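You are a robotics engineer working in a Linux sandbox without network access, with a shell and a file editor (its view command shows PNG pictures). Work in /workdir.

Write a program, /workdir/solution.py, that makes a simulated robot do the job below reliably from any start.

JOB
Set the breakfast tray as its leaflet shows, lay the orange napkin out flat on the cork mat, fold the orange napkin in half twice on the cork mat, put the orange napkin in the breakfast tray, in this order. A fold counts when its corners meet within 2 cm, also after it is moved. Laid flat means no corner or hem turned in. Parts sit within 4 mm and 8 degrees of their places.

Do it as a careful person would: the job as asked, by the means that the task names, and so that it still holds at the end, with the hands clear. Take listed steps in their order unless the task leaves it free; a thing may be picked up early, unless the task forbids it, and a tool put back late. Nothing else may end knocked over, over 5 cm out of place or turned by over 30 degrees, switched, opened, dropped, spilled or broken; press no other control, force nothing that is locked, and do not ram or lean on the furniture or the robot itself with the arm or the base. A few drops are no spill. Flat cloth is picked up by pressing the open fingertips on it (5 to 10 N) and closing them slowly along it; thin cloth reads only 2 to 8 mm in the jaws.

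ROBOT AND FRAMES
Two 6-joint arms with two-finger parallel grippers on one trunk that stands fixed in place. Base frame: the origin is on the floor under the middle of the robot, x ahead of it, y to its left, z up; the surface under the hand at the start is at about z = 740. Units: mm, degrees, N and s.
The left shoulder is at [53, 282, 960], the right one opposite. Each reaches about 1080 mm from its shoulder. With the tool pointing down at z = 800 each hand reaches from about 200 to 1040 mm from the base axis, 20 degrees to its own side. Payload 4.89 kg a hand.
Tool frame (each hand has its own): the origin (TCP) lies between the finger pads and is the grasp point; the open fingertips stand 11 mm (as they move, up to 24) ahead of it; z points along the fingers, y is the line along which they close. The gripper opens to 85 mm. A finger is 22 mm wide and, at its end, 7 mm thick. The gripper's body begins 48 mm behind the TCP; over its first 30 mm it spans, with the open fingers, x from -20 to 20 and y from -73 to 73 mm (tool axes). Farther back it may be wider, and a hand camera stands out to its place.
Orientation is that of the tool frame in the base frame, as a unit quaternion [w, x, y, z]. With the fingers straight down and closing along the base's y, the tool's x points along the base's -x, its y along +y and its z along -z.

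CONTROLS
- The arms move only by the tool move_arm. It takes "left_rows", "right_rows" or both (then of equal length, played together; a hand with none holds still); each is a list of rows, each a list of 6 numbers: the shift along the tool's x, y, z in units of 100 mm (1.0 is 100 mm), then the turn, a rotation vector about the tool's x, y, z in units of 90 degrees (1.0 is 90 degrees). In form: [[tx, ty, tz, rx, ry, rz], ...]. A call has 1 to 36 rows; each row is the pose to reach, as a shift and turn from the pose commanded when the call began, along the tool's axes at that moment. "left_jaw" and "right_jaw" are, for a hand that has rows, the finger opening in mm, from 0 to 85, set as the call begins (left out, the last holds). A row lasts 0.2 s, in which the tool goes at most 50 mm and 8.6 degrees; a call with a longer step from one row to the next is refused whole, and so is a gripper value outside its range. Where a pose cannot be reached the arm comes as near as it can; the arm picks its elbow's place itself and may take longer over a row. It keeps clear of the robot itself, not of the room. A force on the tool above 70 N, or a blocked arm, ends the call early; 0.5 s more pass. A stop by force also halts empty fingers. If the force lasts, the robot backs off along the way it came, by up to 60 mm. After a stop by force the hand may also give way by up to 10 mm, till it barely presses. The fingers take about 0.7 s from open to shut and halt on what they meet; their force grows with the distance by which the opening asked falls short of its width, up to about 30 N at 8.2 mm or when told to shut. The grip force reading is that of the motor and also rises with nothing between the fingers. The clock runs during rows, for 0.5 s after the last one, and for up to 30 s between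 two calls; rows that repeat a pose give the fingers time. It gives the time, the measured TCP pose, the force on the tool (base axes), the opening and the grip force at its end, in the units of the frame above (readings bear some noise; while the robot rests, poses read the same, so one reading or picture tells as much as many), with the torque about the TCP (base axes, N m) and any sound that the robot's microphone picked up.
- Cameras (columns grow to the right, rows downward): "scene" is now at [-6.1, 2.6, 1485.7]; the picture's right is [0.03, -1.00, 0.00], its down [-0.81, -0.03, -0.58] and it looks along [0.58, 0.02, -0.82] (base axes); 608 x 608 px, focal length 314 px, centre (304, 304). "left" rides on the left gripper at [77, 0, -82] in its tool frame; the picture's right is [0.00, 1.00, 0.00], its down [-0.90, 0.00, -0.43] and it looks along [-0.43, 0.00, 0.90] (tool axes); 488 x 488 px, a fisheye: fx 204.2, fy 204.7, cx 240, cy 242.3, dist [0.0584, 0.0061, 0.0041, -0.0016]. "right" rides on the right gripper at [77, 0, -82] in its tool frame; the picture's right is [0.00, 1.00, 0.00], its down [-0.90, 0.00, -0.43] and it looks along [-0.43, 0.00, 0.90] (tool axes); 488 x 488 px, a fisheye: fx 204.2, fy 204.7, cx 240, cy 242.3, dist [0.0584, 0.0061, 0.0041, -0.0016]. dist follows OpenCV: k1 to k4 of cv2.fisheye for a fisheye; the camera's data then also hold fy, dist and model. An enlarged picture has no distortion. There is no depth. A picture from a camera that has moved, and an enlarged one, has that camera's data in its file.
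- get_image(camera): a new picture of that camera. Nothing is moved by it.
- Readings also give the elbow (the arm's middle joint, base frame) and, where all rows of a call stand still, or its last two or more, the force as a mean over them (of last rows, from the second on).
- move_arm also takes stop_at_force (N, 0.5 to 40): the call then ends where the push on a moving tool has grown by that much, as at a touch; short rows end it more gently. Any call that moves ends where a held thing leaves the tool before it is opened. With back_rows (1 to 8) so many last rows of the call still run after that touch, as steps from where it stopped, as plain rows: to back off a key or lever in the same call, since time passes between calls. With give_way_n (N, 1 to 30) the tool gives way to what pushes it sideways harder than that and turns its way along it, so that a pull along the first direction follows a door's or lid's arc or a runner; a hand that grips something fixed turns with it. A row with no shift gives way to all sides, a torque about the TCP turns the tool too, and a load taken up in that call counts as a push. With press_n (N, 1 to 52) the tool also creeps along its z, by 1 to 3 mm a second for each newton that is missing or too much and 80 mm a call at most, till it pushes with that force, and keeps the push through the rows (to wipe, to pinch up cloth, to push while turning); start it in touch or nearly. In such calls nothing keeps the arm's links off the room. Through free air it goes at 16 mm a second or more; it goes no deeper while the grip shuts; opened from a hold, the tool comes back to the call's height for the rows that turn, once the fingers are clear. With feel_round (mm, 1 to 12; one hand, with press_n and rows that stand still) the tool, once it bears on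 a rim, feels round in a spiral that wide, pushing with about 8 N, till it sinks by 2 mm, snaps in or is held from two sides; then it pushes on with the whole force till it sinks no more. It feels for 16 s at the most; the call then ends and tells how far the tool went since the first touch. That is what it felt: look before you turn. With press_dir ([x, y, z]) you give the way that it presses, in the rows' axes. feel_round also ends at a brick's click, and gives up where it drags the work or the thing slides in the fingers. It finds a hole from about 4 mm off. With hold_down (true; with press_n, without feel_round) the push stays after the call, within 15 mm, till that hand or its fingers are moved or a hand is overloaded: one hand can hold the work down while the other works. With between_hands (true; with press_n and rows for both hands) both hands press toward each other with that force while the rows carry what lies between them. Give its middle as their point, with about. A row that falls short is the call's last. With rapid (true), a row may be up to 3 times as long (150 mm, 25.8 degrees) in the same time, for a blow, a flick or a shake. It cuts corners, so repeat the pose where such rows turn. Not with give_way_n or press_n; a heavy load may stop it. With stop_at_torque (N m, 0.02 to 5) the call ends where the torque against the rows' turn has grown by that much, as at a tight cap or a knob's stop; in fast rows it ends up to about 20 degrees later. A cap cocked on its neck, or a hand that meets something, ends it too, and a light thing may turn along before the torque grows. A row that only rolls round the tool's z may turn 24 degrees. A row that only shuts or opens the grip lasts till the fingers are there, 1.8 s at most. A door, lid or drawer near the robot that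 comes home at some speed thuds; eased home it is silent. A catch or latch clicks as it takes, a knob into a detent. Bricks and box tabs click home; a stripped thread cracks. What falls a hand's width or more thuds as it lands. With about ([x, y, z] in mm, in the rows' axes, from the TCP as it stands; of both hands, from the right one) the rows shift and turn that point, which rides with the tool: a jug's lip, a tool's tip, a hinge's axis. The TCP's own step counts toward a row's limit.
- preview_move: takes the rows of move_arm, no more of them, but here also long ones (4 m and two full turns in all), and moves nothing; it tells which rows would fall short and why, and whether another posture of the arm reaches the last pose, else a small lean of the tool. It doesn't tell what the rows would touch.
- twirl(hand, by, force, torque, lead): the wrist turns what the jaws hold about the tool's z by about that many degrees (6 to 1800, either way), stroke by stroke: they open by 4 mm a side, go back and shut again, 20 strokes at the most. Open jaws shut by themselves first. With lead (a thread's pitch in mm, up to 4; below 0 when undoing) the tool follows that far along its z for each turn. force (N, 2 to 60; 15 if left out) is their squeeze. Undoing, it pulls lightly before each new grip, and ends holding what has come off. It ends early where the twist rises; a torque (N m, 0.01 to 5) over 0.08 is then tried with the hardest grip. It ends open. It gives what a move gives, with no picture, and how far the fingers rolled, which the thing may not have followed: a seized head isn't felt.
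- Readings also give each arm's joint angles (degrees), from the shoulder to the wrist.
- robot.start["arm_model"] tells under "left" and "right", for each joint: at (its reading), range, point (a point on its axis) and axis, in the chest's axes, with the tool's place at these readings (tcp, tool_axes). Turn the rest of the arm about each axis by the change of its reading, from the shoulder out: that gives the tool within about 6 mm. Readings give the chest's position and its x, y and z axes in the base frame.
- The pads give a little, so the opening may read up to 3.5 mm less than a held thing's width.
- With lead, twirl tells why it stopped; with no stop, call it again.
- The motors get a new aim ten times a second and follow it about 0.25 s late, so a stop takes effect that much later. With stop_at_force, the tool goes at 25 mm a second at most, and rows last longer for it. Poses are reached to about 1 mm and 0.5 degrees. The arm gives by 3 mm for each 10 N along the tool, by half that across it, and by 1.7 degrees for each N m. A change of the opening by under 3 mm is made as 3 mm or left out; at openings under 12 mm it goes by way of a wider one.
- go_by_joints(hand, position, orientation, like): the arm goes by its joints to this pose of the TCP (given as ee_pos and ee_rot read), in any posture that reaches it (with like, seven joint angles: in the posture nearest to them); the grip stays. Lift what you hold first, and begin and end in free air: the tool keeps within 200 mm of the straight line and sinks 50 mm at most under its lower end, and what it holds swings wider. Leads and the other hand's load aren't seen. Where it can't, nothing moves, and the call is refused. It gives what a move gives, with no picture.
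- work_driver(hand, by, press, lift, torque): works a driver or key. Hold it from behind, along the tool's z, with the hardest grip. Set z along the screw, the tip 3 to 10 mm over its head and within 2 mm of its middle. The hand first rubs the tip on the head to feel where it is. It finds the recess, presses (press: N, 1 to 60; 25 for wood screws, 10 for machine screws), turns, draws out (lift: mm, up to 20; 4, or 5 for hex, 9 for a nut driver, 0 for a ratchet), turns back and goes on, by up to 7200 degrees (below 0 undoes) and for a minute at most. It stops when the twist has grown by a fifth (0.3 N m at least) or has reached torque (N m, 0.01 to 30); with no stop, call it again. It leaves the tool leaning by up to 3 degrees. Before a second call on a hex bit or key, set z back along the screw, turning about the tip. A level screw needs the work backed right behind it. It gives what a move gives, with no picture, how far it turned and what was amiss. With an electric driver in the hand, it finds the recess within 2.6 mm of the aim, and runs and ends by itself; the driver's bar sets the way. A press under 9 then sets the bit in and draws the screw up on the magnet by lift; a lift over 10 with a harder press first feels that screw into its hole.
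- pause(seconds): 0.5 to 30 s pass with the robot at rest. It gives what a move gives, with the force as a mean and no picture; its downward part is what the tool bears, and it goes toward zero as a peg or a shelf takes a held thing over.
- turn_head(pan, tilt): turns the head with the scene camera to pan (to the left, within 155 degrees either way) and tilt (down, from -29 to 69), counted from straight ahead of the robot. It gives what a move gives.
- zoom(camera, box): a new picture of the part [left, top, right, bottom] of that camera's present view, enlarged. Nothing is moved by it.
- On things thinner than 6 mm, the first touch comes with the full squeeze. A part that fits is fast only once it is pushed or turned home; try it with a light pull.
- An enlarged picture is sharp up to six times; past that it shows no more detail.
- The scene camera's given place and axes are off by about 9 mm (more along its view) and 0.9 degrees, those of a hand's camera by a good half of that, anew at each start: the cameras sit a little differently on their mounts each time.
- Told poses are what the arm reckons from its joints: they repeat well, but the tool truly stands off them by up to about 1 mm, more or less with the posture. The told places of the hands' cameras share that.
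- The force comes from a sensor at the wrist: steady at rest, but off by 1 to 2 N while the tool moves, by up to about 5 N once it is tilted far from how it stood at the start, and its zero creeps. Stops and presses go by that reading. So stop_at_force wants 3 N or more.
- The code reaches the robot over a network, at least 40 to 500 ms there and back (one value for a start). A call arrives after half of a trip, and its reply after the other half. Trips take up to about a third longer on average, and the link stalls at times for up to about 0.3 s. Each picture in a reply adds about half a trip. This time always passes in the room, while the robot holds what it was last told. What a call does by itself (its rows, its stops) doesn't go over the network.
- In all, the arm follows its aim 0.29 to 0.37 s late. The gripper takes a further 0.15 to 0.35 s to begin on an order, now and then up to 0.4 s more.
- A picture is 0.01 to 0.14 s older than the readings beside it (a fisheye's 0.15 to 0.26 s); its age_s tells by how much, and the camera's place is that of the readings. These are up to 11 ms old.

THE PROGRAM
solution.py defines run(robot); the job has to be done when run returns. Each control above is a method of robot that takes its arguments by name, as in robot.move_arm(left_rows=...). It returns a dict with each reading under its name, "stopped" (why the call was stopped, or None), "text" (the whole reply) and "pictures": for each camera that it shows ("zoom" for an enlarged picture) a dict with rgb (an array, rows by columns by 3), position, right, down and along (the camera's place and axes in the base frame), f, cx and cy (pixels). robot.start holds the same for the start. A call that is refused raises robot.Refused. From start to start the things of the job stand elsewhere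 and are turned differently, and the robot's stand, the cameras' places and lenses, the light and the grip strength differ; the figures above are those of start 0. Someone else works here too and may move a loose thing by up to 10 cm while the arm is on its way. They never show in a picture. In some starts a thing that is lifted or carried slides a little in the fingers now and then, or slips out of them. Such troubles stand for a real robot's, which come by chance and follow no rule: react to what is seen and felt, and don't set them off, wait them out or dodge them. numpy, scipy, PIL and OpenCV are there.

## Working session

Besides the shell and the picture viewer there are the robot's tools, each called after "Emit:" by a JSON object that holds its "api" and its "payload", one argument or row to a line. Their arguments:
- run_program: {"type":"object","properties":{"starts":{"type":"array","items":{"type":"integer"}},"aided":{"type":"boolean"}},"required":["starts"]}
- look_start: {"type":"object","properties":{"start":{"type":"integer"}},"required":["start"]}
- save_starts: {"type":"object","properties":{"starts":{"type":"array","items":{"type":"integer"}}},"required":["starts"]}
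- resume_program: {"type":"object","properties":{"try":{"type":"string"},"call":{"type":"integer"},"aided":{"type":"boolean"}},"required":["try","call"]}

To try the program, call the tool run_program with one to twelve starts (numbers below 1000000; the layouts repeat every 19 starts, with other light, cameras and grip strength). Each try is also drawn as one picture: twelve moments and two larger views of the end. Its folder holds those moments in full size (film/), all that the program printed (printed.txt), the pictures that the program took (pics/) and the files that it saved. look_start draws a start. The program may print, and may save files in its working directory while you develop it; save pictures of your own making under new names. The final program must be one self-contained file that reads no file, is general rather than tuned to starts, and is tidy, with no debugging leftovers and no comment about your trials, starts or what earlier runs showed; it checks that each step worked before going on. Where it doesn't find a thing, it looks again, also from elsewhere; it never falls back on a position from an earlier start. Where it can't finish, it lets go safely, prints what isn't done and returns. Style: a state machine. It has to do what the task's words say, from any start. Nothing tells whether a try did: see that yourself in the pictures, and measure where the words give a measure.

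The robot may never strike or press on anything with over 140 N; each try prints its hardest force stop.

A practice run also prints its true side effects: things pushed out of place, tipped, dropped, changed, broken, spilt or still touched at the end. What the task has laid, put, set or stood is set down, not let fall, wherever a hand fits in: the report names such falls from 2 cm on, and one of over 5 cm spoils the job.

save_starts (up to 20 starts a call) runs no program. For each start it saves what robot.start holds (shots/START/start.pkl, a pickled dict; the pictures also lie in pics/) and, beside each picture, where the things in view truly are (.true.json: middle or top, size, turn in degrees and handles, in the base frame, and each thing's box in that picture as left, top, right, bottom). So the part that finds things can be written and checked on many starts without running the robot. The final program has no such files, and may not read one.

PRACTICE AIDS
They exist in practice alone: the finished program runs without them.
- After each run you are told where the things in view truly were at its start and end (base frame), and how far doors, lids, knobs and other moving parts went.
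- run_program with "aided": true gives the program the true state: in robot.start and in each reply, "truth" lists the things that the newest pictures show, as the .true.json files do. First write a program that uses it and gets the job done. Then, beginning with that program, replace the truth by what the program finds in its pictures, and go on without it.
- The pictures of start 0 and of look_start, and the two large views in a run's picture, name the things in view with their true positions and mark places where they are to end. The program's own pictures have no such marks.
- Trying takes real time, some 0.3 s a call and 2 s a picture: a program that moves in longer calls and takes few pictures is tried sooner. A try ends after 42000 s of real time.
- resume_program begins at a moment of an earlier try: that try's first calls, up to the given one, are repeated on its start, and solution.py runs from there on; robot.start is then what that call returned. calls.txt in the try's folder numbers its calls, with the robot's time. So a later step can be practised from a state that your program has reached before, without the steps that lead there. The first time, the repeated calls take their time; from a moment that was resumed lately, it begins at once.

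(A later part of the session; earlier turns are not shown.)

```bash
cd /workdir/dev; cat p1_base.py p5_body.py
```

```text
"""Sets the breakfast tray, then spreads, folds and serves the napkin.

Lengths are in mm, angles in degrees, and places in the robot's base frame.
"""
import itertools
from collections import Counter, namedtuple

import cv2
import numpy as np
from scipy.optimize import least_squares
from scipy.spatial.transform import Rotation

UP = np.array([0.0, 0.0, 1.0])
SIDE = {"left": 1, "right": -1}

TABLE_Z = 740.0
MAT_SIZE = (380.0, 380.0, 3.0)
TRAY_SIZE = (240.0, 330.0, 24.0)
MAT_Z = TABLE_Z + MAT_SIZE[2]
TRAY_FLOOR_Z = TABLE_Z + 6.0

Pose = namedtuple("Pose", "p R")
Hold = namedtuple("Hold", "tip yaw")


# ---------------------------------------------------------------- geometry

def vec(*values):
    return np.array(values, float)


def norm(v):
    return np.linalg.norm(v, axis=-1)


def unit(v):
    return v / np.maximum(norm(v), 1e-9)[..., None]


def at_height(p, z):
    return vec(p[0], p[1], z)


def level(v):
    return at_height(v, 0.0)


def heading(angle):
    a = np.radians(angle)
    return np.stack([np.cos(a), np.sin(a), np.zeros_like(a)], -1)


def bearing(v):
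    return np.degrees(np.arctan2(v[..., 1], v[..., 0]))


def wrap(angle, period=360.0):
    return (angle + period / 2) % period - period / 2


def spin(axis, angle):
    return Rotation.from_rotvec(unit(axis) * np.radians(angle)).as_matrix()


def tool_down(yaw):
    """Fingers straight down, closing across the heading `yaw`, with the camera behind."""
    return spin(UP, yaw) @ np.diag([-1.0, 1.0, -1.0])


def circle(centre, radius, count=24):
    return centre + radius * heading(np.arange(count) * 360.0 / count)


class Slab:
    """A box that lies on the table; `ahead` and `left` are its own axes."""

    def __init__(self, size, x, y, yaw):
        self.size, self.place, self.yaw = size, vec(x, y, yaw), yaw
        self.centre = vec(x, y, TABLE_Z)
        self.ahead, self.left = heading(yaw), heading(yaw + 90.0)

    def point(self, ahead, left, z=TABLE_Z):
        return at_height(self.centre + ahead * self.ahead + left * self.left, z)

    def local(self, points):
        return (points - self.centre) @ np.column_stack([self.ahead, self.left])

    def outside_by(self, points):
        return (np.abs(self.local(points)) - vec(*self.size[:2]) / 2).max(-1)

    def vertices(self):
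        a, b, h = self.size
        return np.array([self.point(i * a / 2, j * b / 2, TABLE_Z + k * h)
                         for i in (-1, 1) for j in (-1, 1) for k in (0, 1)])


# ----------------------------------------------------------------- cameras

class View:
    """A picture with its camera; `error` (shift, turn) corrects the camera's told place."""

    def __init__(self, picture, error=(0.0,) * 6):
        self.picture, self.rgb = picture, picture["rgb"]
        told = np.column_stack([picture["right"], picture["down"], picture["along"]])
        self.position = picture["position"] + told @ error[:3]
        self.axes = told @ Rotation.from_rotvec(np.radians(error[3:])).as_matrix()
        self.focal = vec(picture["f"], picture.get("fy", picture["f"]))
        self.middle = vec(picture["cx"], picture["cy"])
        self.dist = picture.get("dist")

    def _bent(self, angle):
        return angle * np.polyval(np.r_[self.dist[::-1], 1.0], angle ** 2)

    def project(self, points):
        q = (points - self.position) @ self.axes
        if self.dist is None:
            return self.middle + self.focal * q[..., :2] / np.maximum(q[..., 2:], 1.0)
        angle = np.arctan2(norm(q[..., :2]), q[..., 2])
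        return self.middle + self.focal * unit(q[..., :2]) * self._bent(angle)[..., None]

    def slopes(self, pixels):
        q = (pixels - self.middle) / self.focal
        if self.dist is None:
            return q
        angles = np.linspace(0.0, 1.5, 300)
        return unit(q) * np.tan(np.interp(norm(q), self._bent(angles), angles))[..., None]

    def on_plane(self, pixels, z):
        rays = self.slopes(pixels) @ self.axes[:, :2].T + self.axes[:, 2]
        return self.position + rays * ((z - self.position[2]) / rays[..., 2:])

    def pixels_per_mm(self, z):
        """The scale, in the picture's middle, of things at this height."""
        return self.focal[0] * self.axes[2, 2] / (z - self.position[2])

    def holds(self, pixels, margin=2):
        return np.all((pixels >= margin) & (pixels < len(self.rgb) - margin), -1)

    def shows(self, points, margin=2):
        return self.holds(self.project(points), margin)

    def sample(self, image, points):
        return sample(image, self.project(points))

    def zoom_box(self, points):
        """The square of this view whose enlargement frames the points most tightly."""
        size = len(self.rgb)
        wanted = self.slopes(np.clip(self.project(points), 1, size - 1))
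        centres = np.arange(8, size, 6)
        x, y, half = (g.ravel() for g in np.meshgrid(centres, centres, np.arange(20, size // 2, 5)))
        fits = (np.minimum(x, y) >= half) & (np.maximum(x, y) + half <= size)
        boxes = np.column_stack([x - half, y - half, x + half, y + half])[fits]
        corners = self.slopes(boxes[:, [[0, 1], [2, 1], [0, 3], [2, 3]]])
        low, high = corners.min(1), corners.max(1)
        centre, span = (low + high) / 2, (high - low).max(1) / 2
        needed = np.maximum(wanted.max(0) - centre, centre - wanted.min(0)).max(1)
        return boxes[np.argmin(span + 20 * np.maximum(needed - span, 0))].tolist()


def sample(image, pixels):
    grid = np.float32(pixels if pixels.ndim == 3 else pixels[None])
    values = cv2.remap(image, grid[..., 0], grid[..., 1], cv2.INTER_LINEAR)
    return values if pixels.ndim == 3 else values[0]


class Plan:
    """A square grid on a level plane, to look at a picture from straight above."""

    def __init__(self, centre, half, step=1.0):
        self.origin, self.step = centre - vec(half, half, 0), step
        cells = np.arange(int(2 * half / step) + 1)
        self.points = self.point(np.stack(np.meshgrid(cells, cells), -1))

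    def point(self, cells):
        return self.origin + self.step * (np.asarray(cells, float) @ np.eye(2, 3))


# ------------------------------------------------------------------- robot

ROW_SECONDS = 0.2
ROW_TURN = 8.0
CALL_ROWS = 36
TRAVEL_SPEED = 230.0
JOINT_RANGE = vec((-165, 165), (-90, 107), (16, 162), (-60, 268), (25, 155), (-170, 170))


def shoulder(hand):
    return vec(60.0, 420.0 * SIDE[hand], 960.0)


def tip_length(opening):
    """How far the fingertips stand ahead of the TCP."""
    return np.sqrt(57.15 ** 2 - (opening / 2 - 5.8) ** 2) - 32.8


def joint_angles(hand, pose):
    """The arm's angles for a pose with the elbow up, or None beyond its reach."""
    upper, fore, offset, knuckle, tool = 425.0, 392.0, 134.0, 100.0, 242.0
    x, z = pose.R[:, 0], pose.R[:, 2]
    wrist = pose.p - tool * z - shoulder(hand)
    if norm(wrist[:2]) < offset + 5:
        return None
    swing = bearing(wrist) + SIDE[hand] * np.degrees(np.arcsin(offset / norm(wrist[:2])))
    out, hinge = heading(swing), heading(swing + 90.0)
    link = unit(np.cross(z, hinge))
    joint = wrist - knuckle * link
    bend = ((joint @ out) ** 2 + joint[2] ** 2 - upper ** 2 - fore ** 2) / (2 * upper * fore)
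    if abs(bend) > 1:
        return None
    elbow = np.arccos(bend)
    lift = np.arctan2(joint @ out, joint[2]) - np.arctan2(fore * np.sin(elbow), upper + fore * bend)
    pitch = lift + elbow + np.arctan2(link[2], link @ out)
    roll = SIDE[hand] * np.arctan2(np.cross(link, x) @ z, -link @ x)
    return np.r_[-SIDE[hand] * swing, np.degrees([lift, elbow, pitch, np.arccos(z @ hinge), roll])]


def reaches(hand, pose):
    angles = joint_angles(hand, pose)
    return angles is not None and bool(np.all((angles > JOINT_RANGE[:, 0]) & (angles < JOINT_RANGE[:, 1])))


def within_reach(hand, pose):
    """The pose, shifted toward a comfortable distance from the shoulder as far as needed."""
    easy = at_height(shoulder(hand) + 550 * unit(level(pose.p - shoulder(hand))), pose.p[2])
    shifted = (Pose(pose.p + share * (easy - pose.p), pose.R) for share in np.linspace(0, 1, 60))
    return next((option for option in shifted if reaches(hand, option)), pose)


def strain(hand, tip):
    """How far a place for the fingertips lies outside the hand's easy reach."""
    arm = tip + 250 * UP - shoulder(hand)
    return max(0.0, norm(arm) - 860, 340 - norm(level(arm)))


def leaning(hand, hold, opening=0.0, level_tips=False):
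    """The most upright pose that brings the fingertips to `hold`."""
    outward = bearing(hold.tip - shoulder(hand))
    yaw = np.clip(hold.yaw, *(outward + 10 * SIDE[hand] + vec(-158, 158)))
    if level_tips:
        outward += wrap(yaw - outward, 180.0)
    turns = (spin(heading(outward - 90), lean) @ tool_down(yaw) for lean in sorted(range(-20, 76, 2), key=abs))
    poses = [Pose(hold.tip - tip_length(opening) * R[:, 2], R) for R in turns]
    return next((pose for pose in poses if reaches(hand, pose)), None) or within_reach(hand, poses[30])


def between(a, b, share):
    turn = Rotation.from_matrix(a.R.T @ b.R).as_rotvec()
    return Pose(a.p + share * (b.p - a.p), a.R @ Rotation.from_rotvec(share * turn).as_matrix())


def turn_between(a, b):
    return np.degrees(Rotation.from_matrix(a.R.T @ b.R).magnitude())


def yaw_of(pose):
    return bearing(pose.R[:, 1]) - 90.0


class Body:
    """The robot's arms and cameras, in base-frame poses."""

    def __init__(self, robot):
        self.robot, self.readings = robot, robot.start
        self.errors = {camera: np.zeros(6) for camera in ("scene", *SIDE)}
        self.full_views = {}

    def pose(self, hand):
        w, x, y, z = self.readings[hand + "_ee_rot"]
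        return Pose(vec(*self.readings[hand + "_ee_pos"]), Rotation.from_quat([x, y, z, w]).as_matrix())

    def opening(self, hand):
        return self.readings[hand + "_opening"]

    def shifted(self, hand, shift):
        pose = self.pose(hand)
        return Pose(pose.p + shift, pose.R)

    def raised(self, hand, z):
        return within_reach(hand, self.shifted(hand, max(z - self.pose(hand).p[2], 0) * UP))

    def _call(self, rows, jaws, **options):
        for hand in rows:
            options[hand + "_rows"] = np.asarray(rows[hand]).tolist()
            if jaws is not None:
                options[hand + "_jaw"] = float(jaws)
        self.readings = self.robot.move_arm(**options)
        return self.readings["stopped"] is None

    def stay(self, hands, rows=1, jaws=None, **options):
        return self._call({hand: np.zeros((rows, 6)) for hand in hands}, jaws, **options)

    def move(self, paths, speed=TRAVEL_SPEED, jaws=None, settle=0, **options):
        """Takes hands through {hand: [poses]} in step with each other; tells whether they arrived."""
        steps = [{hand: self.pose(hand) for hand in paths}]
        for k in range(max(map(len, paths.values()))):
            legs = {hand: (steps[-1][hand], path[min(k, len(path) - 1)]) for hand, path in paths.items()}
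            count = max(max(norm(b.p - a.p) / (speed * ROW_SECONDS), turn_between(a, b) / ROW_TURN)
                        for a, b in legs.values())
            steps += [{hand: between(*leg, share) for hand, leg in legs.items()}
                      for share in np.linspace(0, 1, int(count) + 2)[1:]]
        steps = steps[1:] + steps[-1:] * settle
        while steps:
            rows = {hand: self._rows(hand, [step[hand] for step in steps[:CALL_ROWS]]) for hand in paths}
            count = min(map(len, rows.values()))
            if not self._call({hand: rows[hand][:count] for hand in paths}, jaws, **options):
                return False
            if any(norm(self.pose(hand).p - aim.p) > 12 for hand, aim in steps[count - 1].items()):
                return False
            steps, jaws = steps[count - 1:] if count < len(steps) else [], None
        return True

    def _rows(self, hand, poses):
        """The poses as rows, up to where their turn nears half a revolution."""
        now = self.pose(hand)
        rows = (np.r_[(pose.p - now.p) @ now.R / 100, Rotation.from_matrix(now.R.T @ pose.R).as_rotvec() * 2 / np.pi]
                for pose in poses)
        return list(itertools.takewhile(lambda row: norm(row[3:]) < 1.9, rows))

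    def route(self, hand, goal, height):
        """A way to `goal` that stays above `height` and turns the wrist through its middle."""
        start = self.raised(hand, height)
        over = within_reach(hand, Pose(at_height(goal.p, max(height, goal.p[2])), goal.R))
        middle = (start.p + over.p) / 2
        outward = bearing(middle - shoulder(hand)) + 12 * SIDE[hand]
        yaws = [wrap(yaw_of(pose) - outward) for pose in (start, over)]
        halfway = (Pose(middle, tool_down(outward + np.mean(yaws))) if abs(yaws[0] - yaws[1]) > 150
                   else between(start, over, 0.5))
        return [start, within_reach(hand, halfway), over, goal]

    def travel(self, goals, height, **options):
        return self.move({hand: self.route(hand, goal, height) for hand, goal in goals.items()}, **options)

    def turn_head(self, pan, tilt):
        self.readings = self.robot.turn_head(pan=float(pan), tilt=float(tilt))
        self.full_views.pop("scene", None)

    def look(self, camera):
        picture = self.robot.get_image(camera=camera)["pictures"][camera]
        self.full_views[camera] = picture, self.pose(camera) if camera in SIDE else None
        return View(picture, self.errors[camera])

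    def zoom(self, camera, points):
        """An enlarged view that frames the points."""
        if camera not in self.full_views:
            self.look(camera)
        picture, then = self.full_views[camera]
        if then is not None:
            now = self.pose(camera)
            points = then.p + (points - now.p) @ now.R @ then.R.T
        box = View(picture, self.errors[camera]).zoom_box(points)
        return View(self.robot.zoom(camera=camera, box=box)["pictures"]["zoom"], self.errors[camera])


def camera_over(hand, point, yaw):
    """The pose, at the point's height, that puts the hand's camera straight above the point."""
    return within_reach(hand, Pose(point + 77.0 * heading(yaw), tool_down(yaw)))
```

```bash
cd /workdir/dev; cat p7_napkin.py
```

```text
PINCH_OPENING = 52.0
PINCH_DEPTH = 20.0
PINCH_FORCE = 7.0
PINCHED_LENGTH = 40.0
FOLD_INSET = 7.0
RIDGE = 16.0


def turned_to(yaw, closing):
    """The hand's heading nearest to `yaw` at which its fingers close along the bearing `closing`."""
    return yaw + wrap(closing - 90.0 - yaw, 180.0)


class ClothHandling(TraySetting):
    """The moves by which the hands watch, pinch, carry and lay the napkin."""

    def __init__(self, body):
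        super().__init__(body)
        self.holds = {}

    def effort(self, tips):
        """How awkward it is to have the fingertips at {hand: place}."""
        cost = sum(strain(hand, tip) ** 2 / 50 + 0.01 * norm(tip - shoulder(hand)) for hand, tip in tips.items())
        if len(tips) == 2:
            outward = bearing(sum(unit(tip - shoulder(hand)) for hand, tip in tips.items()))
            cost += 4 * (wrap(bearing(tips["left"] - tips["right"]) - outward - 90) / 45) ** 8
        return cost

    def share_out(self, items, place=lambda item: item):
        """Gives one or two items to the hands that reach their places best."""
        options = [dict(zip(hands, items)) for hands in itertools.permutations(SIDE, len(items))]
        return min(options, key=lambda option: self.effort({hand: place(option[hand]) for hand in option}))

    def best_hand(self, place):
        return min((hand for hand in SIDE if hand not in self.holds), key=lambda hand: self.effort({hand: place}))

    def approach(self, goals, jaws):
        """Brings hands to their goals, once an idle hand is out of their way."""
        idle = {hand: self.parking(hand) for hand in SIDE if hand not in goals and hand not in self.holds}
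        self.body.travel({**idle, **goals}, HOVER_Z, jaws=jaws, settle=2)

    def watch(self, around, half):
        """The napkin as a free hand sees it from above, or None."""
        hand = self.best_hand(around)
        yaw = bearing(around - shoulder(hand))
        self.approach({hand: camera_over(hand, at_height(around, TABLE_Z + 1.2 * half), yaw)}, 85)
        return find_cloth(self.body.zoom(hand, circle(around, half)), around, 1.3 * half)

    def surface(self, point):
        return at_height(point, MAT_Z if self.mat.outside_by(point) < 0 else TABLE_Z)

    def pinch(self, corners, depth=PINCH_DEPTH, opening=PINCH_OPENING, look=True):
        """Pinches the cloth at {hand: corner}; tells whether every hand has got it."""
        body = self.body

        def hold(hand):
            corner = corners[hand]
            easy = bearing(corner.tip - shoulder(hand))
            if len(corners) == 2:
                easy += 0.7 * wrap(bearing(SIDE[hand] * (corners["right"].tip - corners["left"].tip)) - easy)
            return Hold(self.surface(corner.tip + depth * heading(corner.inward)), turned_to(easy, corner.inward))

        def pose(hand, height):
            down = leaning(hand, hold(hand), opening, level_tips=True)
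            return within_reach(hand, Pose(down.p + height * UP, down.R))

        self.approach({hand: pose(hand, 110) for hand in corners}, opening)
        if look:
            views = {hand: find_cloth(body.zoom(hand, circle(corner.tip, 65)), corner.tip, 90)
                     for hand, corner in corners.items()}
            corners = {hand: cloth and cloth.same_corner(corners[hand]) for hand, cloth in views.items()}
            if not all(corners.values()):
                return False
        body.move({hand: [pose(hand, 5 + 11 * abs(pose(hand, 0).R[2, 0]))] for hand in corners}, speed=150)
        body.stay(corners, 3, press_n=PINCH_FORCE)
        body.stay(corners, 5, jaws=0, press_n=PINCH_FORCE)
        if min(body.readings[hand + "_gripper_force"] for hand in corners) < 15:
            body.stay(corners, jaws=0)
        self.holds.update({hand: hold(hand) for hand in corners})
        return self.gripping()

    def gripping(self):
        return all(self.body.opening(hand) > 0.4 for hand in self.holds)

    def carry(self, stages, speed=200.0):
        """Takes the holding hands through [{hand: hold}]; tells whether they still have the cloth."""
        paths = {hand: [] for hand in self.holds}
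        for stage in stages:
            count = 1 + int(max(max(norm(stage[hand].tip - hold.tip) / (speed * ROW_SECONDS),
                                    abs(stage[hand].yaw - hold.yaw) / ROW_TURN) for hand, hold in self.holds.items()))
            for hand, (tip, yaw) in self.holds.items():
                steps = zip(np.linspace(tip, stage[hand].tip, count + 1), np.linspace(yaw, stage[hand].yaw, count + 1))
                paths[hand] += [leaning(hand, Hold(*step)) for step in steps][1:]
            self.holds = dict(stage)
        return self.body.move(paths, speed=245) and self.gripping()

    def release(self, hands=SIDE):
        """Opens the hands where they are, and lifts them off the cloth."""
        hands = [hand for hand in hands if self.holds.pop(hand, None)]
        if hands:
            self.body.stay(hands, jaws=PINCH_OPENING)
            self.body.move({hand: [self.body.raised(hand, HOVER_Z - 30)] for hand in hands}, speed=120)

    def stroke_out(self, middle):
        """Lets go of the corners, and brushes them flat with the inner fingers."""
        holds, self.holds = self.holds, {}
        self.body.stay(holds, jaws=PINCH_OPENING)

        def pose(hand, out, height):
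            tip, yaw = holds[hand]
            return leaning(hand, Hold(at_height(tip + out * unit(level(tip - middle)), MAT_Z + height), yaw),
                           PINCH_OPENING, level_tips=True)

        self.body.move({hand: [pose(hand, 0, 3), pose(hand, 65, 2.5), pose(hand, 65, 25)] for hand in holds}, speed=50)

    def lifted(self, height):
        return {hand: Hold(at_height(hold.tip, MAT_Z + height), hold.yaw) for hand, hold in self.holds.items()}

    def abreast(self, middle, way, width):
        """The places of the holding hands on either side of `middle`, across the bearing `way`."""
        if len(self.holds) == 1:
            return dict.fromkeys(self.holds, middle)
        return self.share_out([middle + side * width / 2 * heading(way + 90.0) for side in (-1, 1)])

    def plan_lay(self, width, length, next_hands):
        """Where to leave the cloth's tail on the mat for one of `next_hands`, and which way to draw it."""
        def cost(option):
            tail, way = option
            ends = self.abreast(tail + length * heading(way), way, width)
            local = self.mat.local(np.array(list(ends.values())))
            if np.any(local < (-185, -180)) or np.any(local > (150, 380)):
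                return np.inf
            starts = {hand: tip + (length + 30) * (UP - heading(way)) for hand, tip in ends.items()}
            return (self.effort(ends) + self.effort(starts) / 2 + 0.05 * norm(tail - self.mat.centre)
                    + 4 * min(self.effort({hand: tail}) for hand in next_hands))

        spots = itertools.product(range(-120, 121, 40), repeat=2)
        return min(((self.mat.point(*spot, MAT_Z), self.mat.yaw + turn)
                    for spot in spots for turn in range(0, 360, 15)), key=cost)

    def lay(self, tail, way, width, length, by_corners=False, drag=30.0, speed=200.0):
        """Lets the held cloth hang free, then draws it along `way` while lowering it."""
        ends = self.abreast(tail + length * heading(way), way, width)
        if len(ends) == 1:
            hanging = {hand: turned_to(bearing(tip - shoulder(hand)), way) for hand, tip in ends.items()}
        else:
            turn = wrap(bearing(ends["left"] - ends["right"]) - bearing(self.holds["left"].tip - self.holds["right"].tip))
            hanging = {hand: hold.yaw + turn for hand, hold in self.holds.items()}
        lying = hanging
        if by_corners:
            middle = tail + length / 2 * heading(way)
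            hanging = {hand: turned_to(yaw, way) for hand, yaw in hanging.items()}
            lying = {hand: turned_to(yaw, bearing(middle - ends[hand])) for hand, yaw in hanging.items()}

        def stage(back, height, yaws):
            return {hand: Hold(tip - back * heading(way) + height * UP, yaws[hand]) for hand, tip in ends.items()}

        top = stage(length + drag, length + 15, hanging)
        return (self.carry([self.lifted(0.4 * length)], speed)
                and self.carry([top, top, top, stage(length - 20 + 0.3 * drag, length - 25, hanging),
                                stage(0.3 * drag, 25, lying)], speed)
                and self.carry([stage(0, 5, lying)] * 2, speed))


class NapkinServing(ClothHandling):
    """States that spread the napkin, fold it and put it in the tray."""

    def __init__(self, body):
        super().__init__(body)
        self.cloth = self.tail = self.way = None

    def inspect_napkin(self):
        self.attempt("lay the napkin out flat", 16)
        self.release()
        around = self.cloth.centre if self.cloth else self.mat.point(0, 260, MAT_Z)
        self.cloth = cloth = self.watch(around, 250)
        if cloth is None or norm(cloth.centre - around) > 90:
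            return self.inspect_napkin
        if len(cloth.hems()) == 4 and cloth.area > 0.93 * NAPKIN_SIDE ** 2 and self.mat.outside_by(cloth.outline).max() < 0:
            return self.fold_once
        if cloth.hems() and cloth.area > 0.6 * NAPKIN_SIDE ** 2:
            return self.take_hem
        return self.take_heap

    def take_heap(self):
        middle = Corner(self.cloth.centre, self.mat.yaw + 90, 180, 0)
        hand = self.best_hand(middle.tip)
        return self.draw_out if self.pinch({hand: middle}, 0, 45, look=False) else self.inspect_napkin

    def draw_out(self):
        """Hangs the napkin from one hand and lays it out long; a corner ends up as its tail."""
        length = 1.41 * NAPKIN_SIDE - PINCHED_LENGTH
        tail, way = self.plan_lay(0, length - 60, [hand for hand in SIDE if hand not in self.holds])
        if not self.lay(tail - 60 * heading(way), way, 0, length, drag=15):
            return self.inspect_napkin
        self.cloth = self.watch(tail, 190)
        if self.cloth is None:
            return self.inspect_napkin
        self.tail = self.cloth.farthest_corner(-heading(way))
        (hold,) = self.holds.values()
        return self.take_edge if norm(self.tail.tip - hold.tip) > length - 35 else self.take_tail

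    def take_tail(self):
        self.release()
        return self.draw_out if self.pinch({self.best_hand(self.tail.tip): self.tail}) else self.inspect_napkin

    def take_edge(self):
        """With a corner held, hangs the napkin askew from a far edge, so that the next corner trails."""
        cloth, hand = self.cloth, self.best_hand(self.tail.tip)
        runs = {way: cloth.straight_run(self.tail, way) for way in (-1, 1)}
        way = max(runs, key=runs.get)
        if not self.pinch({hand: cloth.corner(self.tail.index + way * max(runs[way] - 30, 65) - (way > 0) * len(cloth.outline))}):
            return self.inspect_napkin
        width = norm(level(self.holds["left"].tip - self.holds["right"].tip)) - 20
        tail, way = self.plan_lay(width, 0.83 * NAPKIN_SIDE, [hand])
        if not self.lay(tail, way, width, 0.83 * NAPKIN_SIDE):
            return self.inspect_napkin
        self.release([hand])
        self.cloth = self.watch(tail, 170)
        if self.cloth is None or not self.pinch({hand: self.cloth.farthest_corner(-heading(way))}):
            return self.inspect_napkin
        return self.spread

    def take_hem(self):
        options = [self.share_out(hem, lambda corner: corner.tip) for hem in self.cloth.hems()]
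        corners = min(options, key=lambda option: self.effort({hand: option[hand].tip for hand in option}))
        return self.spread if self.pinch(corners) else self.inspect_napkin

    def spread(self):
        """Lays the napkin square on the mat by the two corners that the hands hold."""
        inset = PINCHED_LENGTH / 1.41
        width, length = NAPKIN_SIDE - 2 * inset, NAPKIN_SIDE - inset
        middle = self.mat.point(-20, 0, MAT_Z)

        def cost(way):
            ends = self.abreast(middle + (length - NAPKIN_SIDE / 2) * heading(way), way, width)
            return self.effort(ends) + self.effort({hand: tip + (length + 30) * (UP - heading(way)) for hand, tip in ends.items()}) / 2

        way = min(self.mat.yaw + np.arange(0, 360, 90), key=cost)
        self.lay(middle - NAPKIN_SIDE / 2 * heading(way), way, width, length, by_corners=True, drag=50)
        self.cloth.centre = middle
        return self.inspect_napkin

    def fold(self, lines, length, overlap, then):
        """Pinches up one of the fold lines, and lays the two hanging halves down on each other.

        The lower half is left longer by `overlap`; then(middle, way) rates a place for the next step.
        """
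        ends = min((self.share_out(line) for line in lines), key=self.effort)
        across = ends["left"] - ends["right"]
        width = norm(across) - 2 * FOLD_INSET

        def cost(option):
            middle, way = option
            lying = Slab((length, norm(across), 0), *middle[:2], way).vertices()
            if self.mat.outside_by(lying).max() > -6 or self.mat.outside_by(lying - 50 * heading(way)).max() > 25:
                return np.inf
            tips = self.abreast(middle + (length / 2 - RIDGE) * heading(way), way, width)
            starts = {hand: tip + length * UP - (length + 50) * heading(way) for hand, tip in tips.items()}
            return self.effort(tips) + self.effort(starts) + 4 * then(middle, way) + 0.2 * norm(middle - self.mat.centre)

        spots = itertools.product(range(-100, 101, 20), repeat=2)
        middle, way = min(((self.mat.point(*spot, MAT_Z), self.mat.yaw + turn)
                           for spot in spots for turn in range(0, 360, 15)), key=cost)
        tips = self.abreast(middle, way, width)
        leading = way - bearing(tips["left"] - tips["right"]) + bearing(across)
        corners = {hand: Corner(end - SIDE[hand] * FOLD_INSET * unit(across), leading, 180, 0) for hand, end in ends.items()}
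        if self.pinch(corners, -overlap / 2, 40, look=False):
            self.lay(middle - length / 2 * heading(way), way, width, length - RIDGE, drag=70, speed=120)
        self.release()
        self.way = way
        self.cloth = self.watch(middle, 0.5 * norm(across) + 70)

    def fold_once(self):
        frame = self.cloth.frame()
        middles = (frame + np.roll(frame, 1, axis=0)) / 2
        self.fold([middles[0::2], middles[1::2]], NAPKIN_SIDE / 2, 7.0,
                  lambda middle, way: self.effort(self.abreast(middle, way + 90, NAPKIN_SIDE / 2)))
        return self.fold_twice

    def fold_twice(self):
        frame = self.cloth.frame()
        middles = (frame + np.roll(frame, 1, axis=0)) / 2
        self.fold([min(middles[0::2], middles[1::2], key=lambda line: norm(line[1] - line[0]))], NAPKIN_SIDE / 2, 0.0,
                  lambda middle, way: self.effort({"right": middle + 70 * heading(way)}))
        return self.serve

    def serve(self):
        frame = self.cloth.frame()
        middles = (frame + np.roll(frame, 1, axis=0)) / 2
        crease = max(middles, key=lambda point: point @ heading(self.way))
        inward = bearing(frame.mean(0) - crease)
        if self.pinch({"right": Corner(crease + FOLD_INSET * heading(inward), inward + 90, 180, 0)}, 0, 40, look=False):
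            way, length = self.tray.yaw + 90, NAPKIN_SIDE / 2 - FOLD_INSET
            yaw = self.holds["right"].yaw + wrap(way + 180 - inward)
            end = self.tray.point(0, 40 + NAPKIN_SIDE / 4 - FOLD_INSET, TRAY_FLOOR_Z)
            stages = [{"right": Hold(end - back * heading(way) + height * UP, yaw)}
                      for back, height in ((length + 25, length + 45),) * 3 + ((length + 20, length + 5), (length - 20, length - 25), (10, 25), (0, 7))]
            self.carry([self.lifted(60)], 120) and self.carry([self.lifted(length + 45)], 120)
            snap(self, self.holds["right"].tip - 60 * UP, 120)
            self.carry(stages, 120)
        self.release()
        self.cloth = self.watch(self.tray.point(0, 40, TRAY_FLOOR_Z), 150)
```

```bash
cd /workdir/dev; cat p4_cloth.py dbg.py e6.py e7.py
```

```text
# ------------------------------------------------------------------ napkin

NAPKIN_SIDE = 292.0

# inward: the bearing that halves the corner's angle; index: its place on the outline.
Corner = namedtuple("Corner", "tip inward angle index")


class Cloth:
    """The napkin's outline on the mat's level, as points 1 mm apart."""

    def __init__(self, outline):
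        closed = np.vstack([outline, outline[:1]])
        along = np.r_[0, np.cumsum(norm(np.diff(closed, axis=0)))]
        self.outline = np.column_stack([np.interp(np.arange(along[-1]), along, c) for c in closed.T])
        flat = np.float32(self.outline[:, :2])
        moments = cv2.moments(flat)
        self.area = moments["m00"]
        self.centre = vec(moments["m10"] / self.area, moments["m01"] / self.area, outline[0, 2])

    def stretch(self, index, first, last):
        return self.outline[(index + np.linspace(first, last, abs(last - first) + 1).astype(int)) % len(self.outline)]

    def bends(self, span=24):
        """The inner angle at each point of the outline."""
        before, after = (np.roll(self.outline, k, axis=0) - self.outline for k in (span, -span))
        angle = (bearing(before) - bearing(after)) % 360
        return angle if np.mean(angle) < 180 else 360 - angle

    def corner(self, index):
        tip = self.outline[index]
        sides = [unit(self.stretch(index, 22 * k, 40 * k).mean(0) - self.stretch(index, 4 * k, 22 * k).mean(0))
                 for k in (-1, 1)]
        inward = unit(sides[0] + sides[1])
        near = self.stretch(index, -10, 10)
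        tip = tip + inward * ((near - tip) @ inward).min()
        return Corner(tip, bearing(inward), np.degrees(np.arccos(sides[0] @ sides[1])), index)

    def corners(self, widest=125):
        bends = self.bends()
        sharpest = np.min([np.roll(bends, k) for k in range(-18, 19)], axis=0)
        return [self.corner(index) for index in np.flatnonzero((bends == sharpest) & (bends < widest))]

    def farthest_corner(self, direction):
        """The corner that stands out most that way; sharp ones count as farther."""
        return self.corner(int(np.argmax(self.outline @ direction - 0.4 * np.maximum(self.bends(), 95))))

    def same_corner(self, corner):
        """This outline's match for a corner, or a point of an edge, seen in another picture."""
        offsets = self.outline - corner.tip
        out = -offsets @ heading(corner.inward) - 0.4 * np.abs(offsets @ heading(corner.inward + 90))
        near = norm(offsets) < 25
        return self.corner(int(np.argmax(np.where(near, out, -np.inf)))) if near.any() else None

    def frame(self):
        """The corners, in turn, where the straight parts of a four-sided outline would meet."""
        yaw = cv2.minAreaRect(np.float32(self.outline[:, :2]))[2]
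        marks = sorted(int(np.argmax(self.outline @ heading(yaw + turn))) for turn in (45, 135, 225, 315))
        lines = []
        for mark, length in zip(marks, np.diff(marks, append=marks[0] + len(self.outline))):
            side = self.stretch(mark, int(0.12 * length), int(0.88 * length) + 2)
            dx, dy, x, y = cv2.fitLine(np.float32(side[:, :2]), cv2.DIST_L1, 0, 0.01, 0.01).ravel()
            lines.append(vec(-dy, dx, dy * x - dx * y))
        crossings = np.cross(np.roll(lines, 1, axis=0), lines)
        return np.array([at_height(p / (p[2] or 1e-9), self.centre[2]) for p in crossings])

    def gap_to(self, point):
        return norm(self.outline - point).min()

    def hems(self):
        """The pairs of square corners that one whole side of the napkin joins."""
        square = [corner for corner in self.corners() if 62 < corner.angle < 118]
        return [(a, b) for a, b in zip(square, square[1:] + square[:1])
                if 0.9 < (b.index - a.index) % len(self.outline) / NAPKIN_SIDE < 1.15
                and norm(b.tip - a.tip) > 0.85 * NAPKIN_SIDE]

    def straight_run(self, corner, way):
        """How far the outline runs on from a corner before it turns again."""
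        ahead = np.roll(self.bends(), -corner.index)[way * np.arange(45, 130)]
        return 45 + int(np.argmin(ahead)) if ahead.min() < 150 else 130


def find_cloth(view, around, half):
    """The largest orange patch within `half` of a place, or None."""
    plan = Plan(around, half, half / 500)
    mask = view.sample(255 * Colours(view.rgb).mask(-5, 24.5, 0.28), plan.points) > 127
    mask = cv2.morphologyEx(np.uint8(mask), cv2.MORPH_CLOSE, disc(2))
    found = outlines(cv2.morphologyEx(mask, cv2.MORPH_OPEN, disc(2)))
    if not found or cv2.contourArea(found[0]) * plan.step ** 2 < 400:
        return None
    return Cloth(plan.point(found[0][::4, 0]))


# ---- dev logging
import time, pickle, traceback
np.set_printoptions(precision=1, suppress=True, linewidth=200)
T0=time.time()
def LOG(*a):
    with open('log.txt','a') as f: print(*a,file=f)
class Spy:
    def __init__(s,r):
        s._r=r; s.start=r.start; s.Refused=r.Refused; s.n=0; s.truth=r.start.get('truth'); s.t=0; s.npic=0
        if 'left_ee_pos' not in s.start: s.start=s.pause(seconds=0.5)
    def thing(s,n,key='centre'): return next((t for t in s.truth or [] if t['name']==n and key in t),None)
    def __getattr__(s,name):
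        def call(**k):
            r=getattr(s._r,name)(**k); s.n+=1; s.t=r.get('time_s',s.t)
            if r.get('truth'): s.truth=r['truth']
            m=f"  [{s.n} {s.t}s r{time.time()-T0:.0f}] {name} "+' '.join(f"{a.replace('left','l').replace('right','r')}={len(v) if a.endswith('rows') else (round(v,1) if isinstance(v,float) else v)}" for a,v in k.items() if a!='box')
            for h in SIDE:
                if h+'_rows' in k and h+'_ee_pos' in r: m+=f" | {h[0]} {r[h+'_ee_pos']} o{r[h+'_opening']} g{r[h+'_gripper_force']} F{r[h+'_ft_force']}"
            if r['pictures']: s.npic+=1; m+=f' PIC{s.npic}'
            for l in r['text'].split('\n'):
                if not l.startswith(('time_s','left_','right_','chest','head','left joints','right joints','taken')) and 'has an f' not in l and l.strip(): m+='\n     TEXT '+l[:200]
            t=s.thing('orange napkin')
            if t and t.get('own_corners')!=s.__dict__.get('last'):
                s.last=t.get('own_corners'); m+=f"\n     nap {[[int(v) for v in c] for c in t['own_corners']]} {t.get('lies_open')} {t.get('top_z')}"
            LOG(m); return r
        return call
def traced(name,fmt=str):
    f=globals()[name]
    def g(*a,**k):
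        r=f(*a,**k); LOG('    ->',name,fmt(r)); return r
    globals()[name]=g
traced('find_things',lambda r:[(t.kind,np.round(t.foot,1).tolist()) for t in r]); traced('triangulate'); traced('paleness')
traced('refine_slab',lambda r:(np.round(r[0].place,2).tolist(),round(r[1],2)))
def _cal(r):
    pickle.dump((r[0],r[1].place,r[2].place),open('cal.pkl','wb')); return ({k:np.round(v,3).tolist() for k,v in r[0].items()},np.round(r[1].place,2).tolist(),np.round(r[2].place,2).tolist(),round(r[3],2))
traced('calibrate',_cal)
def drive(job,state,until=(),limit=1e9):
    try:
        while state is not None and state.__name__ not in until and job.body.robot.t<limit:
            LOG('STATE',state.__name__); STATE[0]=state.__name__; n=state.__name__; state=state()
            if n.startswith(('fold','serve','inspect')) and job.cloth is not None: report(job,n)
    except Exception:
        LOG(traceback.format_exc()); print(traceback.format_exc()[-200:])
    return state

NPIC=[0]; STATE=['']
_fc=find_cloth
def find_cloth(view,around,half):
    cl=_fc(view,around,half); im=view.rgb.copy(); NPIC[0]+=1
    if cl:
        for c in cl.corners():
            a,b=np.int32(view.project(np.array([c.tip,c.tip-12*heading(c.inward)])))
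            cv2.line(im,a,b,(0,255,0),2); cv2.putText(im,'%d'%c.angle,b,0,.6,(255,255,255),2)
        LOG('    -> cloth',NPIC[0],'area %.3f'%(cl.area/NAPKIN_SIDE**2),[(np.round(c.tip[:2]).tolist(),int(c.angle)) for c in cl.corners()] if half>100 else '')
    cv2.putText(im,STATE[0],(5,480),0,.8,(255,255,0),2)
    cv2.imwrite('c%02d%s.jpg'%(NPIC[0],'w' if half>100 else 'h'),im[...,::-1]); return cl

def snap(job,p,r=60):
    v=job.body.zoom('scene',circle(p,r)); NPIC[0]+=1; cv2.imwrite('c%02ds.jpg'%NPIC[0],v.rgb[...,::-1])
def report(job,what):
    t=job.body.robot.thing('orange napkin'); cl=job.cloth; f=cl.frame()
    m=f"RESULT {what} sides {norm(f-np.roll(f,1,0))} gaps {np.array([cl.gap_to(p) for p in f])}"
    if t:
        C=np.array(t['own_corners']); m+=f" | open {t['lies_open']} top {t['top_z']} z {C[:,2]} d01,12,23,30,02,13 {np.array([norm(C[a]-C[b]) for a,b in ((0,1),(1,2),(2,3),(3,0),(0,2),(1,3))])}"
    LOG(m)
def run(robot):
    spy=Spy(robot); job=NapkinServing(Body(spy)); job.waiting=[]; drive(job,job.find_mat,limit=170)
def run(robot):
    spy,job=resumed(robot); mid=job.mat.point(-20,0,MAT_Z)
    job.cloth=find_cloth(job.body.zoom('left',circle(mid,250)),mid,320)
    drive(job,job.fold_once)
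```

```bash
cd /workdir/dev; cat p6_tray.py p3_parts.py
```

```text
# ----------------------------------------------------------- state machine

PARK_Z = 1120.0
HOVER_Z = 880.0
CARRY_Z = 812.0


class Stuck(Exception):
    """The job cannot be finished."""


class Survey:
    """States that find the mat and the tray. Each state is a method that returns the next one."""

    def __init__(self, body):
        self.body = body
        self.facing = body.readings["head pan, tilt"][0]
        self.mat = self.tray = None
        self.attempts = Counter()

    def attempt(self, what, limit):
        """Counts one more go at something, and tells how many came before."""
        if self.attempts[what] >= limit:
            raise Stuck("could not " + what)
        self.attempts[what] += 1
        return self.attempts[what] - 1

    def parking(self, hand):
        angle = 1.5 * self.facing + 22 * SIDE[hand]
        return Pose(at_height(shoulder(hand) + 430 * heading(angle), PARK_Z), tool_down(angle + 18 * SIDE[hand]))

    def find_mat(self):
        tries = self.attempt("find the cork mat", 5)
        self.body.travel({hand: self.parking(hand) for hand in SIDE}, PARK_Z)
        self.body.turn_head(self.facing + (0, 25, -25, 50, -50)[tries], 48)
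        self.mat = find_slab(self.body.look("scene"), MAT_SIZE, 700 * heading(self.facing), self.facing)
        return self.find_tray if self.mat else self.find_mat

    def find_tray(self):
        tries = self.attempt("find the tray", 8)
        over = self.mat.point(-30, (-350, -500, -200, 0)[tries % 4], 1050)
        self.body.travel({"right": camera_over("right", over, self.mat.yaw)}, 1050, jaws=85, settle=1)
        self.tray = find_slab(self.body.look("right"), TRAY_SIZE, over, self.mat.yaw)
        return self.calibrate_cameras if self.tray else self.find_tray

    def calibrate_cameras(self):
        """Finds how the cameras sit on their mounts, from the tray's and the mat's edges."""
        body, mat = self.body, self.mat
        pictures = [("right", body.zoom("right", circle(self.tray.centre, 235)).picture),
                    ("scene", body.zoom("scene", circle(mat.centre, 300)).picture)]
        for turn, z in ((-75, 910), (0, 870), (85, 910)):
            spots = {hand: mat.point(-160, 160 * side) for hand, side in SIDE.items()}
            body.travel({hand: camera_over(hand, at_height(spots[hand], z), mat.yaw + turn) for hand in SIDE},
                        z, jaws=85, settle=2)
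            pictures += [(hand, body.zoom(hand, circle(spots[hand], 110)).picture) for hand in SIDE]
        errors, self.mat, self.tray, seen = calibrate(pictures, mat, self.tray)
        body.errors.update(errors)
        return self.choose_part if seen > 0.6 else self.find_mat


class TraySetting(Survey):
    """States that stand the parts in the tray's rack, with the right hand."""

    def __init__(self, body):
        super().__init__(body)
        self.waiting = list(PARTS)
        self.things = []
        self.target = self.width = None

    @property
    def part(self):
        return self.waiting[0]

    def loose(self, kind):
        return [thing.foot for thing in self.things if thing.kind == kind]

    def note(self, seen):
        """Updates where the things stand that are not in the rack yet."""
        seats = [seat_of(part, self.tray) for part in PARTS if part not in self.waiting]
        for thing in seen:
            if all(norm(level(thing.foot - seat)) > 20 for seat in seats):
                self.forget(thing.foot)
                if thing.kind != "pot":
                    self.things = [old for old in self.things if old.kind != thing.kind]
                self.things.append(thing)

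    def forget(self, place):
        self.things = [thing for thing in self.things if norm(level(thing.foot - place)) > 22]

    def missing(self):
        wanted = Counter(part.kind for part in self.waiting)
        return [kind for kind in wanted if len(self.loose(kind)) != wanted[kind]]

    def choose_part(self):
        if not self.waiting:
            return self.inspect_napkin
        if self.part.kind in self.missing():
            return self.search_parts
        feet = self.loose(self.part.kind)
        self.target = feet[0]
        return self.tell_salt if len(feet) > 1 else self.pick_part

    def search_parts(self):
        """Looks over the tray's surroundings, tile by tile, till everything still needed is found."""
        tries = self.attempt("find the " + self.part.name, 5)
        ahead, left, z = ((-70, 0, 1020), (-150, -80, 980), (-120, 150, 980))[tries % 3]
        self.body.travel({"right": camera_over("right", self.tray.point(ahead, left, z), self.tray.yaw)},
                         HOVER_Z, jaws=85, settle=2)
        self.things = []
        for tile in ((-180, 130), (-180, -40), (-180, -210), (-30, -240), (-150, 280), (-30, -70), (-30, 100),
                     (0, 270), (120, -240)):
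            centre = self.tray.point(*tile)
            self.note(find_things(self.body.zoom("right", circle(centre + 40 * UP, 115)), centre, 150))
            if not self.missing():
                break
        return self.choose_part

    def tell_salt(self):
        """Looks at both pots from the side; the paler one holds the salt."""
        self.attempt("tell the salt from the pepper", 8)
        shades = []
        for foot in self.loose("pot"):
            others = [thing.foot for thing in self.things if thing.foot is not foot]

            def free_view(turn):
                line = foot + np.outer((30, 50, 70), heading(self.tray.yaw + turn))
                return min(45, *(norm((line - other)[:, :2]).min() for other in others))

            side = max((-60, 60, -90, 90, -30, 30), key=free_view)
            eye = at_height(foot + 190 * heading(self.tray.yaw + side), HOVER_Z)
            self.body.travel({"right": camera_over("right", eye, self.tray.yaw - 45 * np.sign(side))},
                             HOVER_Z, jaws=85, settle=1)
            view = self.body.zoom("right", circle(foot + 25 * UP, 60))
            seen = nearest(find_things(view, foot, 40, ["pot"]), "pot", foot, 15)
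            if seen is None:
                return self.search_parts
            shades.append(paleness(view, seen))
        self.target = self.loose("pot")[int(np.argmax(shades))]
        return self.pick_part if max(shades) > 1.15 * min(shades) else self.search_parts

    def sight(self, pose, jaws):
        """Goes to the pose and gives (view, the target's mark as seen), or None if it has gone."""
        self.body.travel({"right": pose}, pose.p[2], jaws=jaws, settle=2)
        view = self.body.zoom("right", circle(self.target + 40 * UP, 75))
        seen = find_things(view, self.target, 110)
        foot = nearest(seen, self.part.kind, self.target, 18)
        self.forget(self.target)
        self.note(seen)
        return None if foot is None else (view, foot + SHAPES[self.part.kind].mark * UP)

    def grip_yaw(self, opening):
        others = [thing for thing in self.things if norm(level(thing.foot - self.target)) > 22]
        others += [Thing(part.kind, seat_of(part, self.tray)) for part in PARTS
                   if part not in self.waiting and part.hole != self.part.hole]
        yaws = self.tray.yaw + np.arange(-90, 91, 10)
        return max(yaws, key=lambda yaw: min(finger_room(self.target, yaw, opening, others, self.tray), 12)
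                   - 0.01 * abs(yaw - self.tray.yaw))

    def pick_part(self):
        self.attempt("pick up the " + self.part.name, 7)
        body, shape = self.body, SHAPES[self.part.kind]
        opening = 2 * shape.radius + 14
        first = self.sight(camera_over("right", at_height(self.target, HOVER_Z), self.tray.yaw), 85)
        if first is None:
            return self.choose_part
        self.target = first[1] - shape.mark * UP
        grip = tool_down(self.grip_yaw(opening))
        second = self.sight(Pose(at_height(self.target, HOVER_Z - 20), grip), opening)
        if second is None:
            return self.choose_part
        foot = triangulate([first, second]) - shape.mark * UP
        if not -3 < foot[2] - TABLE_Z < 32 or norm(level(foot - self.target)) > 6:
            return self.choose_part
        lift = self.part.tips + tip_length(2 * shape.radius)
        arrived = (body.move({"right": [Pose(foot + (shape.height + 32) * UP, grip)]})
                   and body.move({"right": [Pose(foot + lift * UP, grip)]}, speed=25, stop_at_force=5))
        if arrived:
            body.stay(["right"], jaws=2 * shape.radius - (5 if self.part.kind == "egg" else 10))
            self.width = body.opening("right")
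            if abs(self.width - 2 * shape.radius) < 4.5:
                self.forget(foot)
                return self.carry_part
        self.let_go()
        return self.search_parts

    def let_go(self):
        self.body.stay(["right"], jaws=2 * SHAPES[self.part.kind].radius + 10)
        self.body.move({"right": [self.body.raised("right", HOVER_Z)]}, speed=120, settle=1)

    def holding(self):
        return self.body.opening("right") > self.width - 2

    def carry_part(self):
        """Brings the part over the rack, and takes a fresh look at where the tray stands."""
        body = self.body
        body.travel({"right": camera_over("right", self.tray.point(-40, RACK_LINE, HOVER_Z + 15), self.tray.yaw)},
                    HOVER_Z, settle=2)
        if self.holding():
            rack = np.array([self.tray.point(a, b, 760) for a in (-130, 130) for b in (-180, 0)])
            tray, seen = refine_slab(body.zoom("right", rack), self.tray)
            if seen > 0.2:
                self.tray = tray
            return self.seat_part
        self.let_go()
        return self.search_parts

    def seat_part(self):
        body, part = self.body, self.part
        home = Pose(seat_of(part, self.tray) + (part.tips + tip_length(self.width)) * UP, tool_down(self.tray.yaw))
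        body.travel({"right": Pose(home.p + (RACK_DEPTH + 14) * UP, home.R)}, HOVER_Z + 15, settle=1)
        if self.holding():
            body.move({"right": [Pose(home.p - 3 * UP, home.R)]}, speed=12, stop_at_force=3.5)
            if part.kind != "egg" and body.pose("right").p[2] > home.p[2] + 4:
                body.stay(["right"], 5, press_n=6, feel_round=4)
        self.let_go()
        return self.check_part

    def check_part(self):
        seat = seat_of(self.part, self.tray)
        view = self.body.zoom("right", circle(seat + 40 * UP, 45))
        if nearest(find_things(view, seat, 50, [self.part.kind]), self.part.kind, seat, 3.5) is None:
            return self.search_parts
        self.waiting.pop(0)
        return self.choose_part


# ------------------------------------------------------------------- parts

# tips: the fingertips' height over the part's foot; hole: its place along the rack;
# seat: the height of its foot over the tray's floor. The order is the leaflet's.
Part = namedtuple("Part", "name kind tips hole seat")
PARTS = (
    Part("egg cup", "cup", 26.0, 80.5, 0.0),
    Part("boiled egg", "egg", 22.0, 80.5, 22.0),
    Part("jam jar", "jar", 22.0, 22.5, 0.0),
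    Part("salt pot", "pot", 25.0, -31.5, 0.0),
    Part("pepper pot", "pot", 25.0, -84.0, 0.0),
)
RACK_LINE = -119.0
RACK_DEPTH = 10.0

# mark: the height of the round feature by which a thing is found; hues: that feature's colour.
Shape = namedtuple("Shape", "radius height mark hues")
SHAPES = {
    "cup": Shape(24.0, 46.0, 46.0, (195, 235, 0.35)),
    "egg": Shape(20.4, 54.0, 27.0, (19, 31.5, 0.25)),
    "jar": Shape(19.5, 45.0, 45.0, (43, 58, 0.3)),
    "pot": Shape(16.0, 56.0, 56.0, None),
}
CAP_HOLES_RADIUS = 5.6

Thing = namedtuple("Thing", "kind foot")


def seat_of(part, tray):
    return tray.point(part.hole, RACK_LINE, TRAY_FLOOR_Z + part.seat)


def feature_vertices(kind, foot):
    """The egg's shell, or the top rim of any other thing."""
    shape = SHAPES[kind]
    if kind == "egg":
        a = np.linspace(0.0, np.pi, 21)
        profile = zip(shape.radius * np.sin(a) * (1 + 0.04 * np.cos(a)), shape.mark * (1 - np.cos(a)))
    else:
        profile = [(shape.radius, shape.height), (shape.radius, shape.height - (7 if kind == "jar" else 1))]
    return np.vstack([circle(foot + z * UP, radius, 36) for radius, z in profile])


def band_kernel(inner, outer, step):
    cells = np.arange(-int(outer / step), int(outer / step) + 1) * step
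    radius = np.hypot(*np.meshgrid(cells, cells))
    band = np.float32((radius >= inner) & (radius <= outer))
    return band / band.sum()


def band_mean(image, inner, outer, step):
    return cv2.filter2D(np.float32(image), -1, band_kernel(inner, outer, step))


def peaks(score, plan, least, count):
    """The best few places of a score map, at least 25 mm apart."""
    score = score.copy()
    for _ in range(count):
        _, best, _, cell = cv2.minMaxLoc(score)
        if best < least:
            return
        yield plan.point(cell)
        cv2.circle(score, cell, int(25 / plan.step), 0, -1)


def feature_image(colours, kind):
    if kind == "jar":
        return colours.image[..., 1] - colours.image[..., 2]
    return -colours.warmth if kind == "cup" else colours.warmth


def find_coloured(view, colours, kind, around, half):
    """The foot of the cup, egg or jar that stands on the level of `around`, or None."""
    shape = SHAPES[kind]
    plan = Plan(around + shape.mark * UP, half, 2.0)
    mask = view.sample(colours.mask(*shape.hues), plan.points)
    score = (band_mean(mask, 0, 0.9 * shape.radius, plan.step)
             - band_mean(mask, 1.25 * shape.radius, 1.7 * shape.radius, plan.step))
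    image = feature_image(colours, kind)
    for place in peaks(score, plan, 0.55, 3):
        xy, seen = fit_outlines(lambda x: [(view, image, feature_vertices(kind, at_height(x, around[2])))],
                                place[:2], vec(10, 10), (5, 2, 0.7))
        if seen[0] > 0.6:
            return at_height(xy, around[2])
    return None


def find_pots(view, colours, around, half):
    """The feet of the pots on the level of `around`, known by the six holes in their caps."""
    shade = -np.log(colours.light + 10)
    plan = Plan(around + SHAPES["pot"].mark * UP, half, 0.7)
    x, y = np.meshgrid(*[np.arange(-12, 13) * plan.step] * 2)
    pattern = np.exp(-(np.hypot(x, y) - CAP_HOLES_RADIUS) ** 2 / 1.5 + 6j * np.arctan2(y, x))
    pattern /= np.abs(pattern).sum()
    top = view.sample(shade, plan.points)
    score = np.hypot(cv2.filter2D(top, -1, pattern.real), cv2.filter2D(top, -1, pattern.imag))
    rim = circle(np.zeros(3), CAP_HOLES_RADIUS, 72)
    feet = []
    for place in peaks(score, plan, 0.02, 30):
        centres = Plan(place, 1.0, 0.1).points.reshape(-1, 3)
        rings = view.sample(shade, centres[:, None] + rim).reshape(-1, 6, 12)
        holes = rings - np.roll(rings, 6, axis=2)
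        centre, phase = np.unravel_index(np.argmax(holes.mean(1)), (len(centres), 12))
        depths = holes[centre, :, phase]
        if depths.min() > max(0.06, 0.45 * depths.mean()):
            feet.append(at_height(centres[centre], around[2]))
    return feet[:2]


def find_things(view, around, half, kinds=tuple(SHAPES)):
    """The things that stand upright on the level of `around`, within `half` of it."""
    colours = Colours(view.rgb)
    things = []
    for kind in kinds:
        feet = (find_pots(view, colours, around, half) if kind == "pot"
                else [find_coloured(view, colours, kind, around, half)])
        things += [Thing(kind, foot) for foot in feet if foot is not None]
    return things


def nearest(things, kind, place, within):
    """The foot of the thing of this kind that is nearest to `place`, or None."""
    feet = [thing.foot for thing in things if thing.kind == kind and norm(level(thing.foot - place)) < within]
    return min(feet, key=lambda foot: norm(foot - place), default=None)


def triangulate(sightings):
    """The point nearest to the rays [(view, a point on the ray)]."""
    rays = [unit(point - view.position) for view, point in sightings]
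    across = [np.eye(3) - np.outer(ray, ray) for ray in rays]
    return np.linalg.solve(sum(across), sum(a @ point for a, (_, point) in zip(across, sightings)))


def paleness(view, foot):
    """How light the side of a pot looks beside the table around it."""
    light = Colours(view.rgb).light
    facing = bearing(view.position - foot)
    wall = [foot + SHAPES["pot"].radius * heading(facing + turn) + z * UP
            for turn in range(-30, 31, 10) for z in range(8, 33, 4)]
    table = np.percentile(view.sample(light, circle(foot, 45)), 65)
    return float(np.median(view.sample(light, np.array(wall))) / table)


def finger_room(foot, yaw, opening, others, tray):
    """The least gap between the open fingers around `foot` and the other things."""
    marks = np.array([foot + a * heading(yaw) + side * (opening / 2 + b) * heading(yaw + 90.0)
                      for a in (-11, 0, 11) for b in (0, 13) for side in (-1, 1)])
    gaps = [norm((marks - other.foot)[:, :2]).min() - SHAPES[other.kind].radius for other in others]
    return min(gaps + [np.abs(tray.outside_by(marks) + 4).min() + 2])
```

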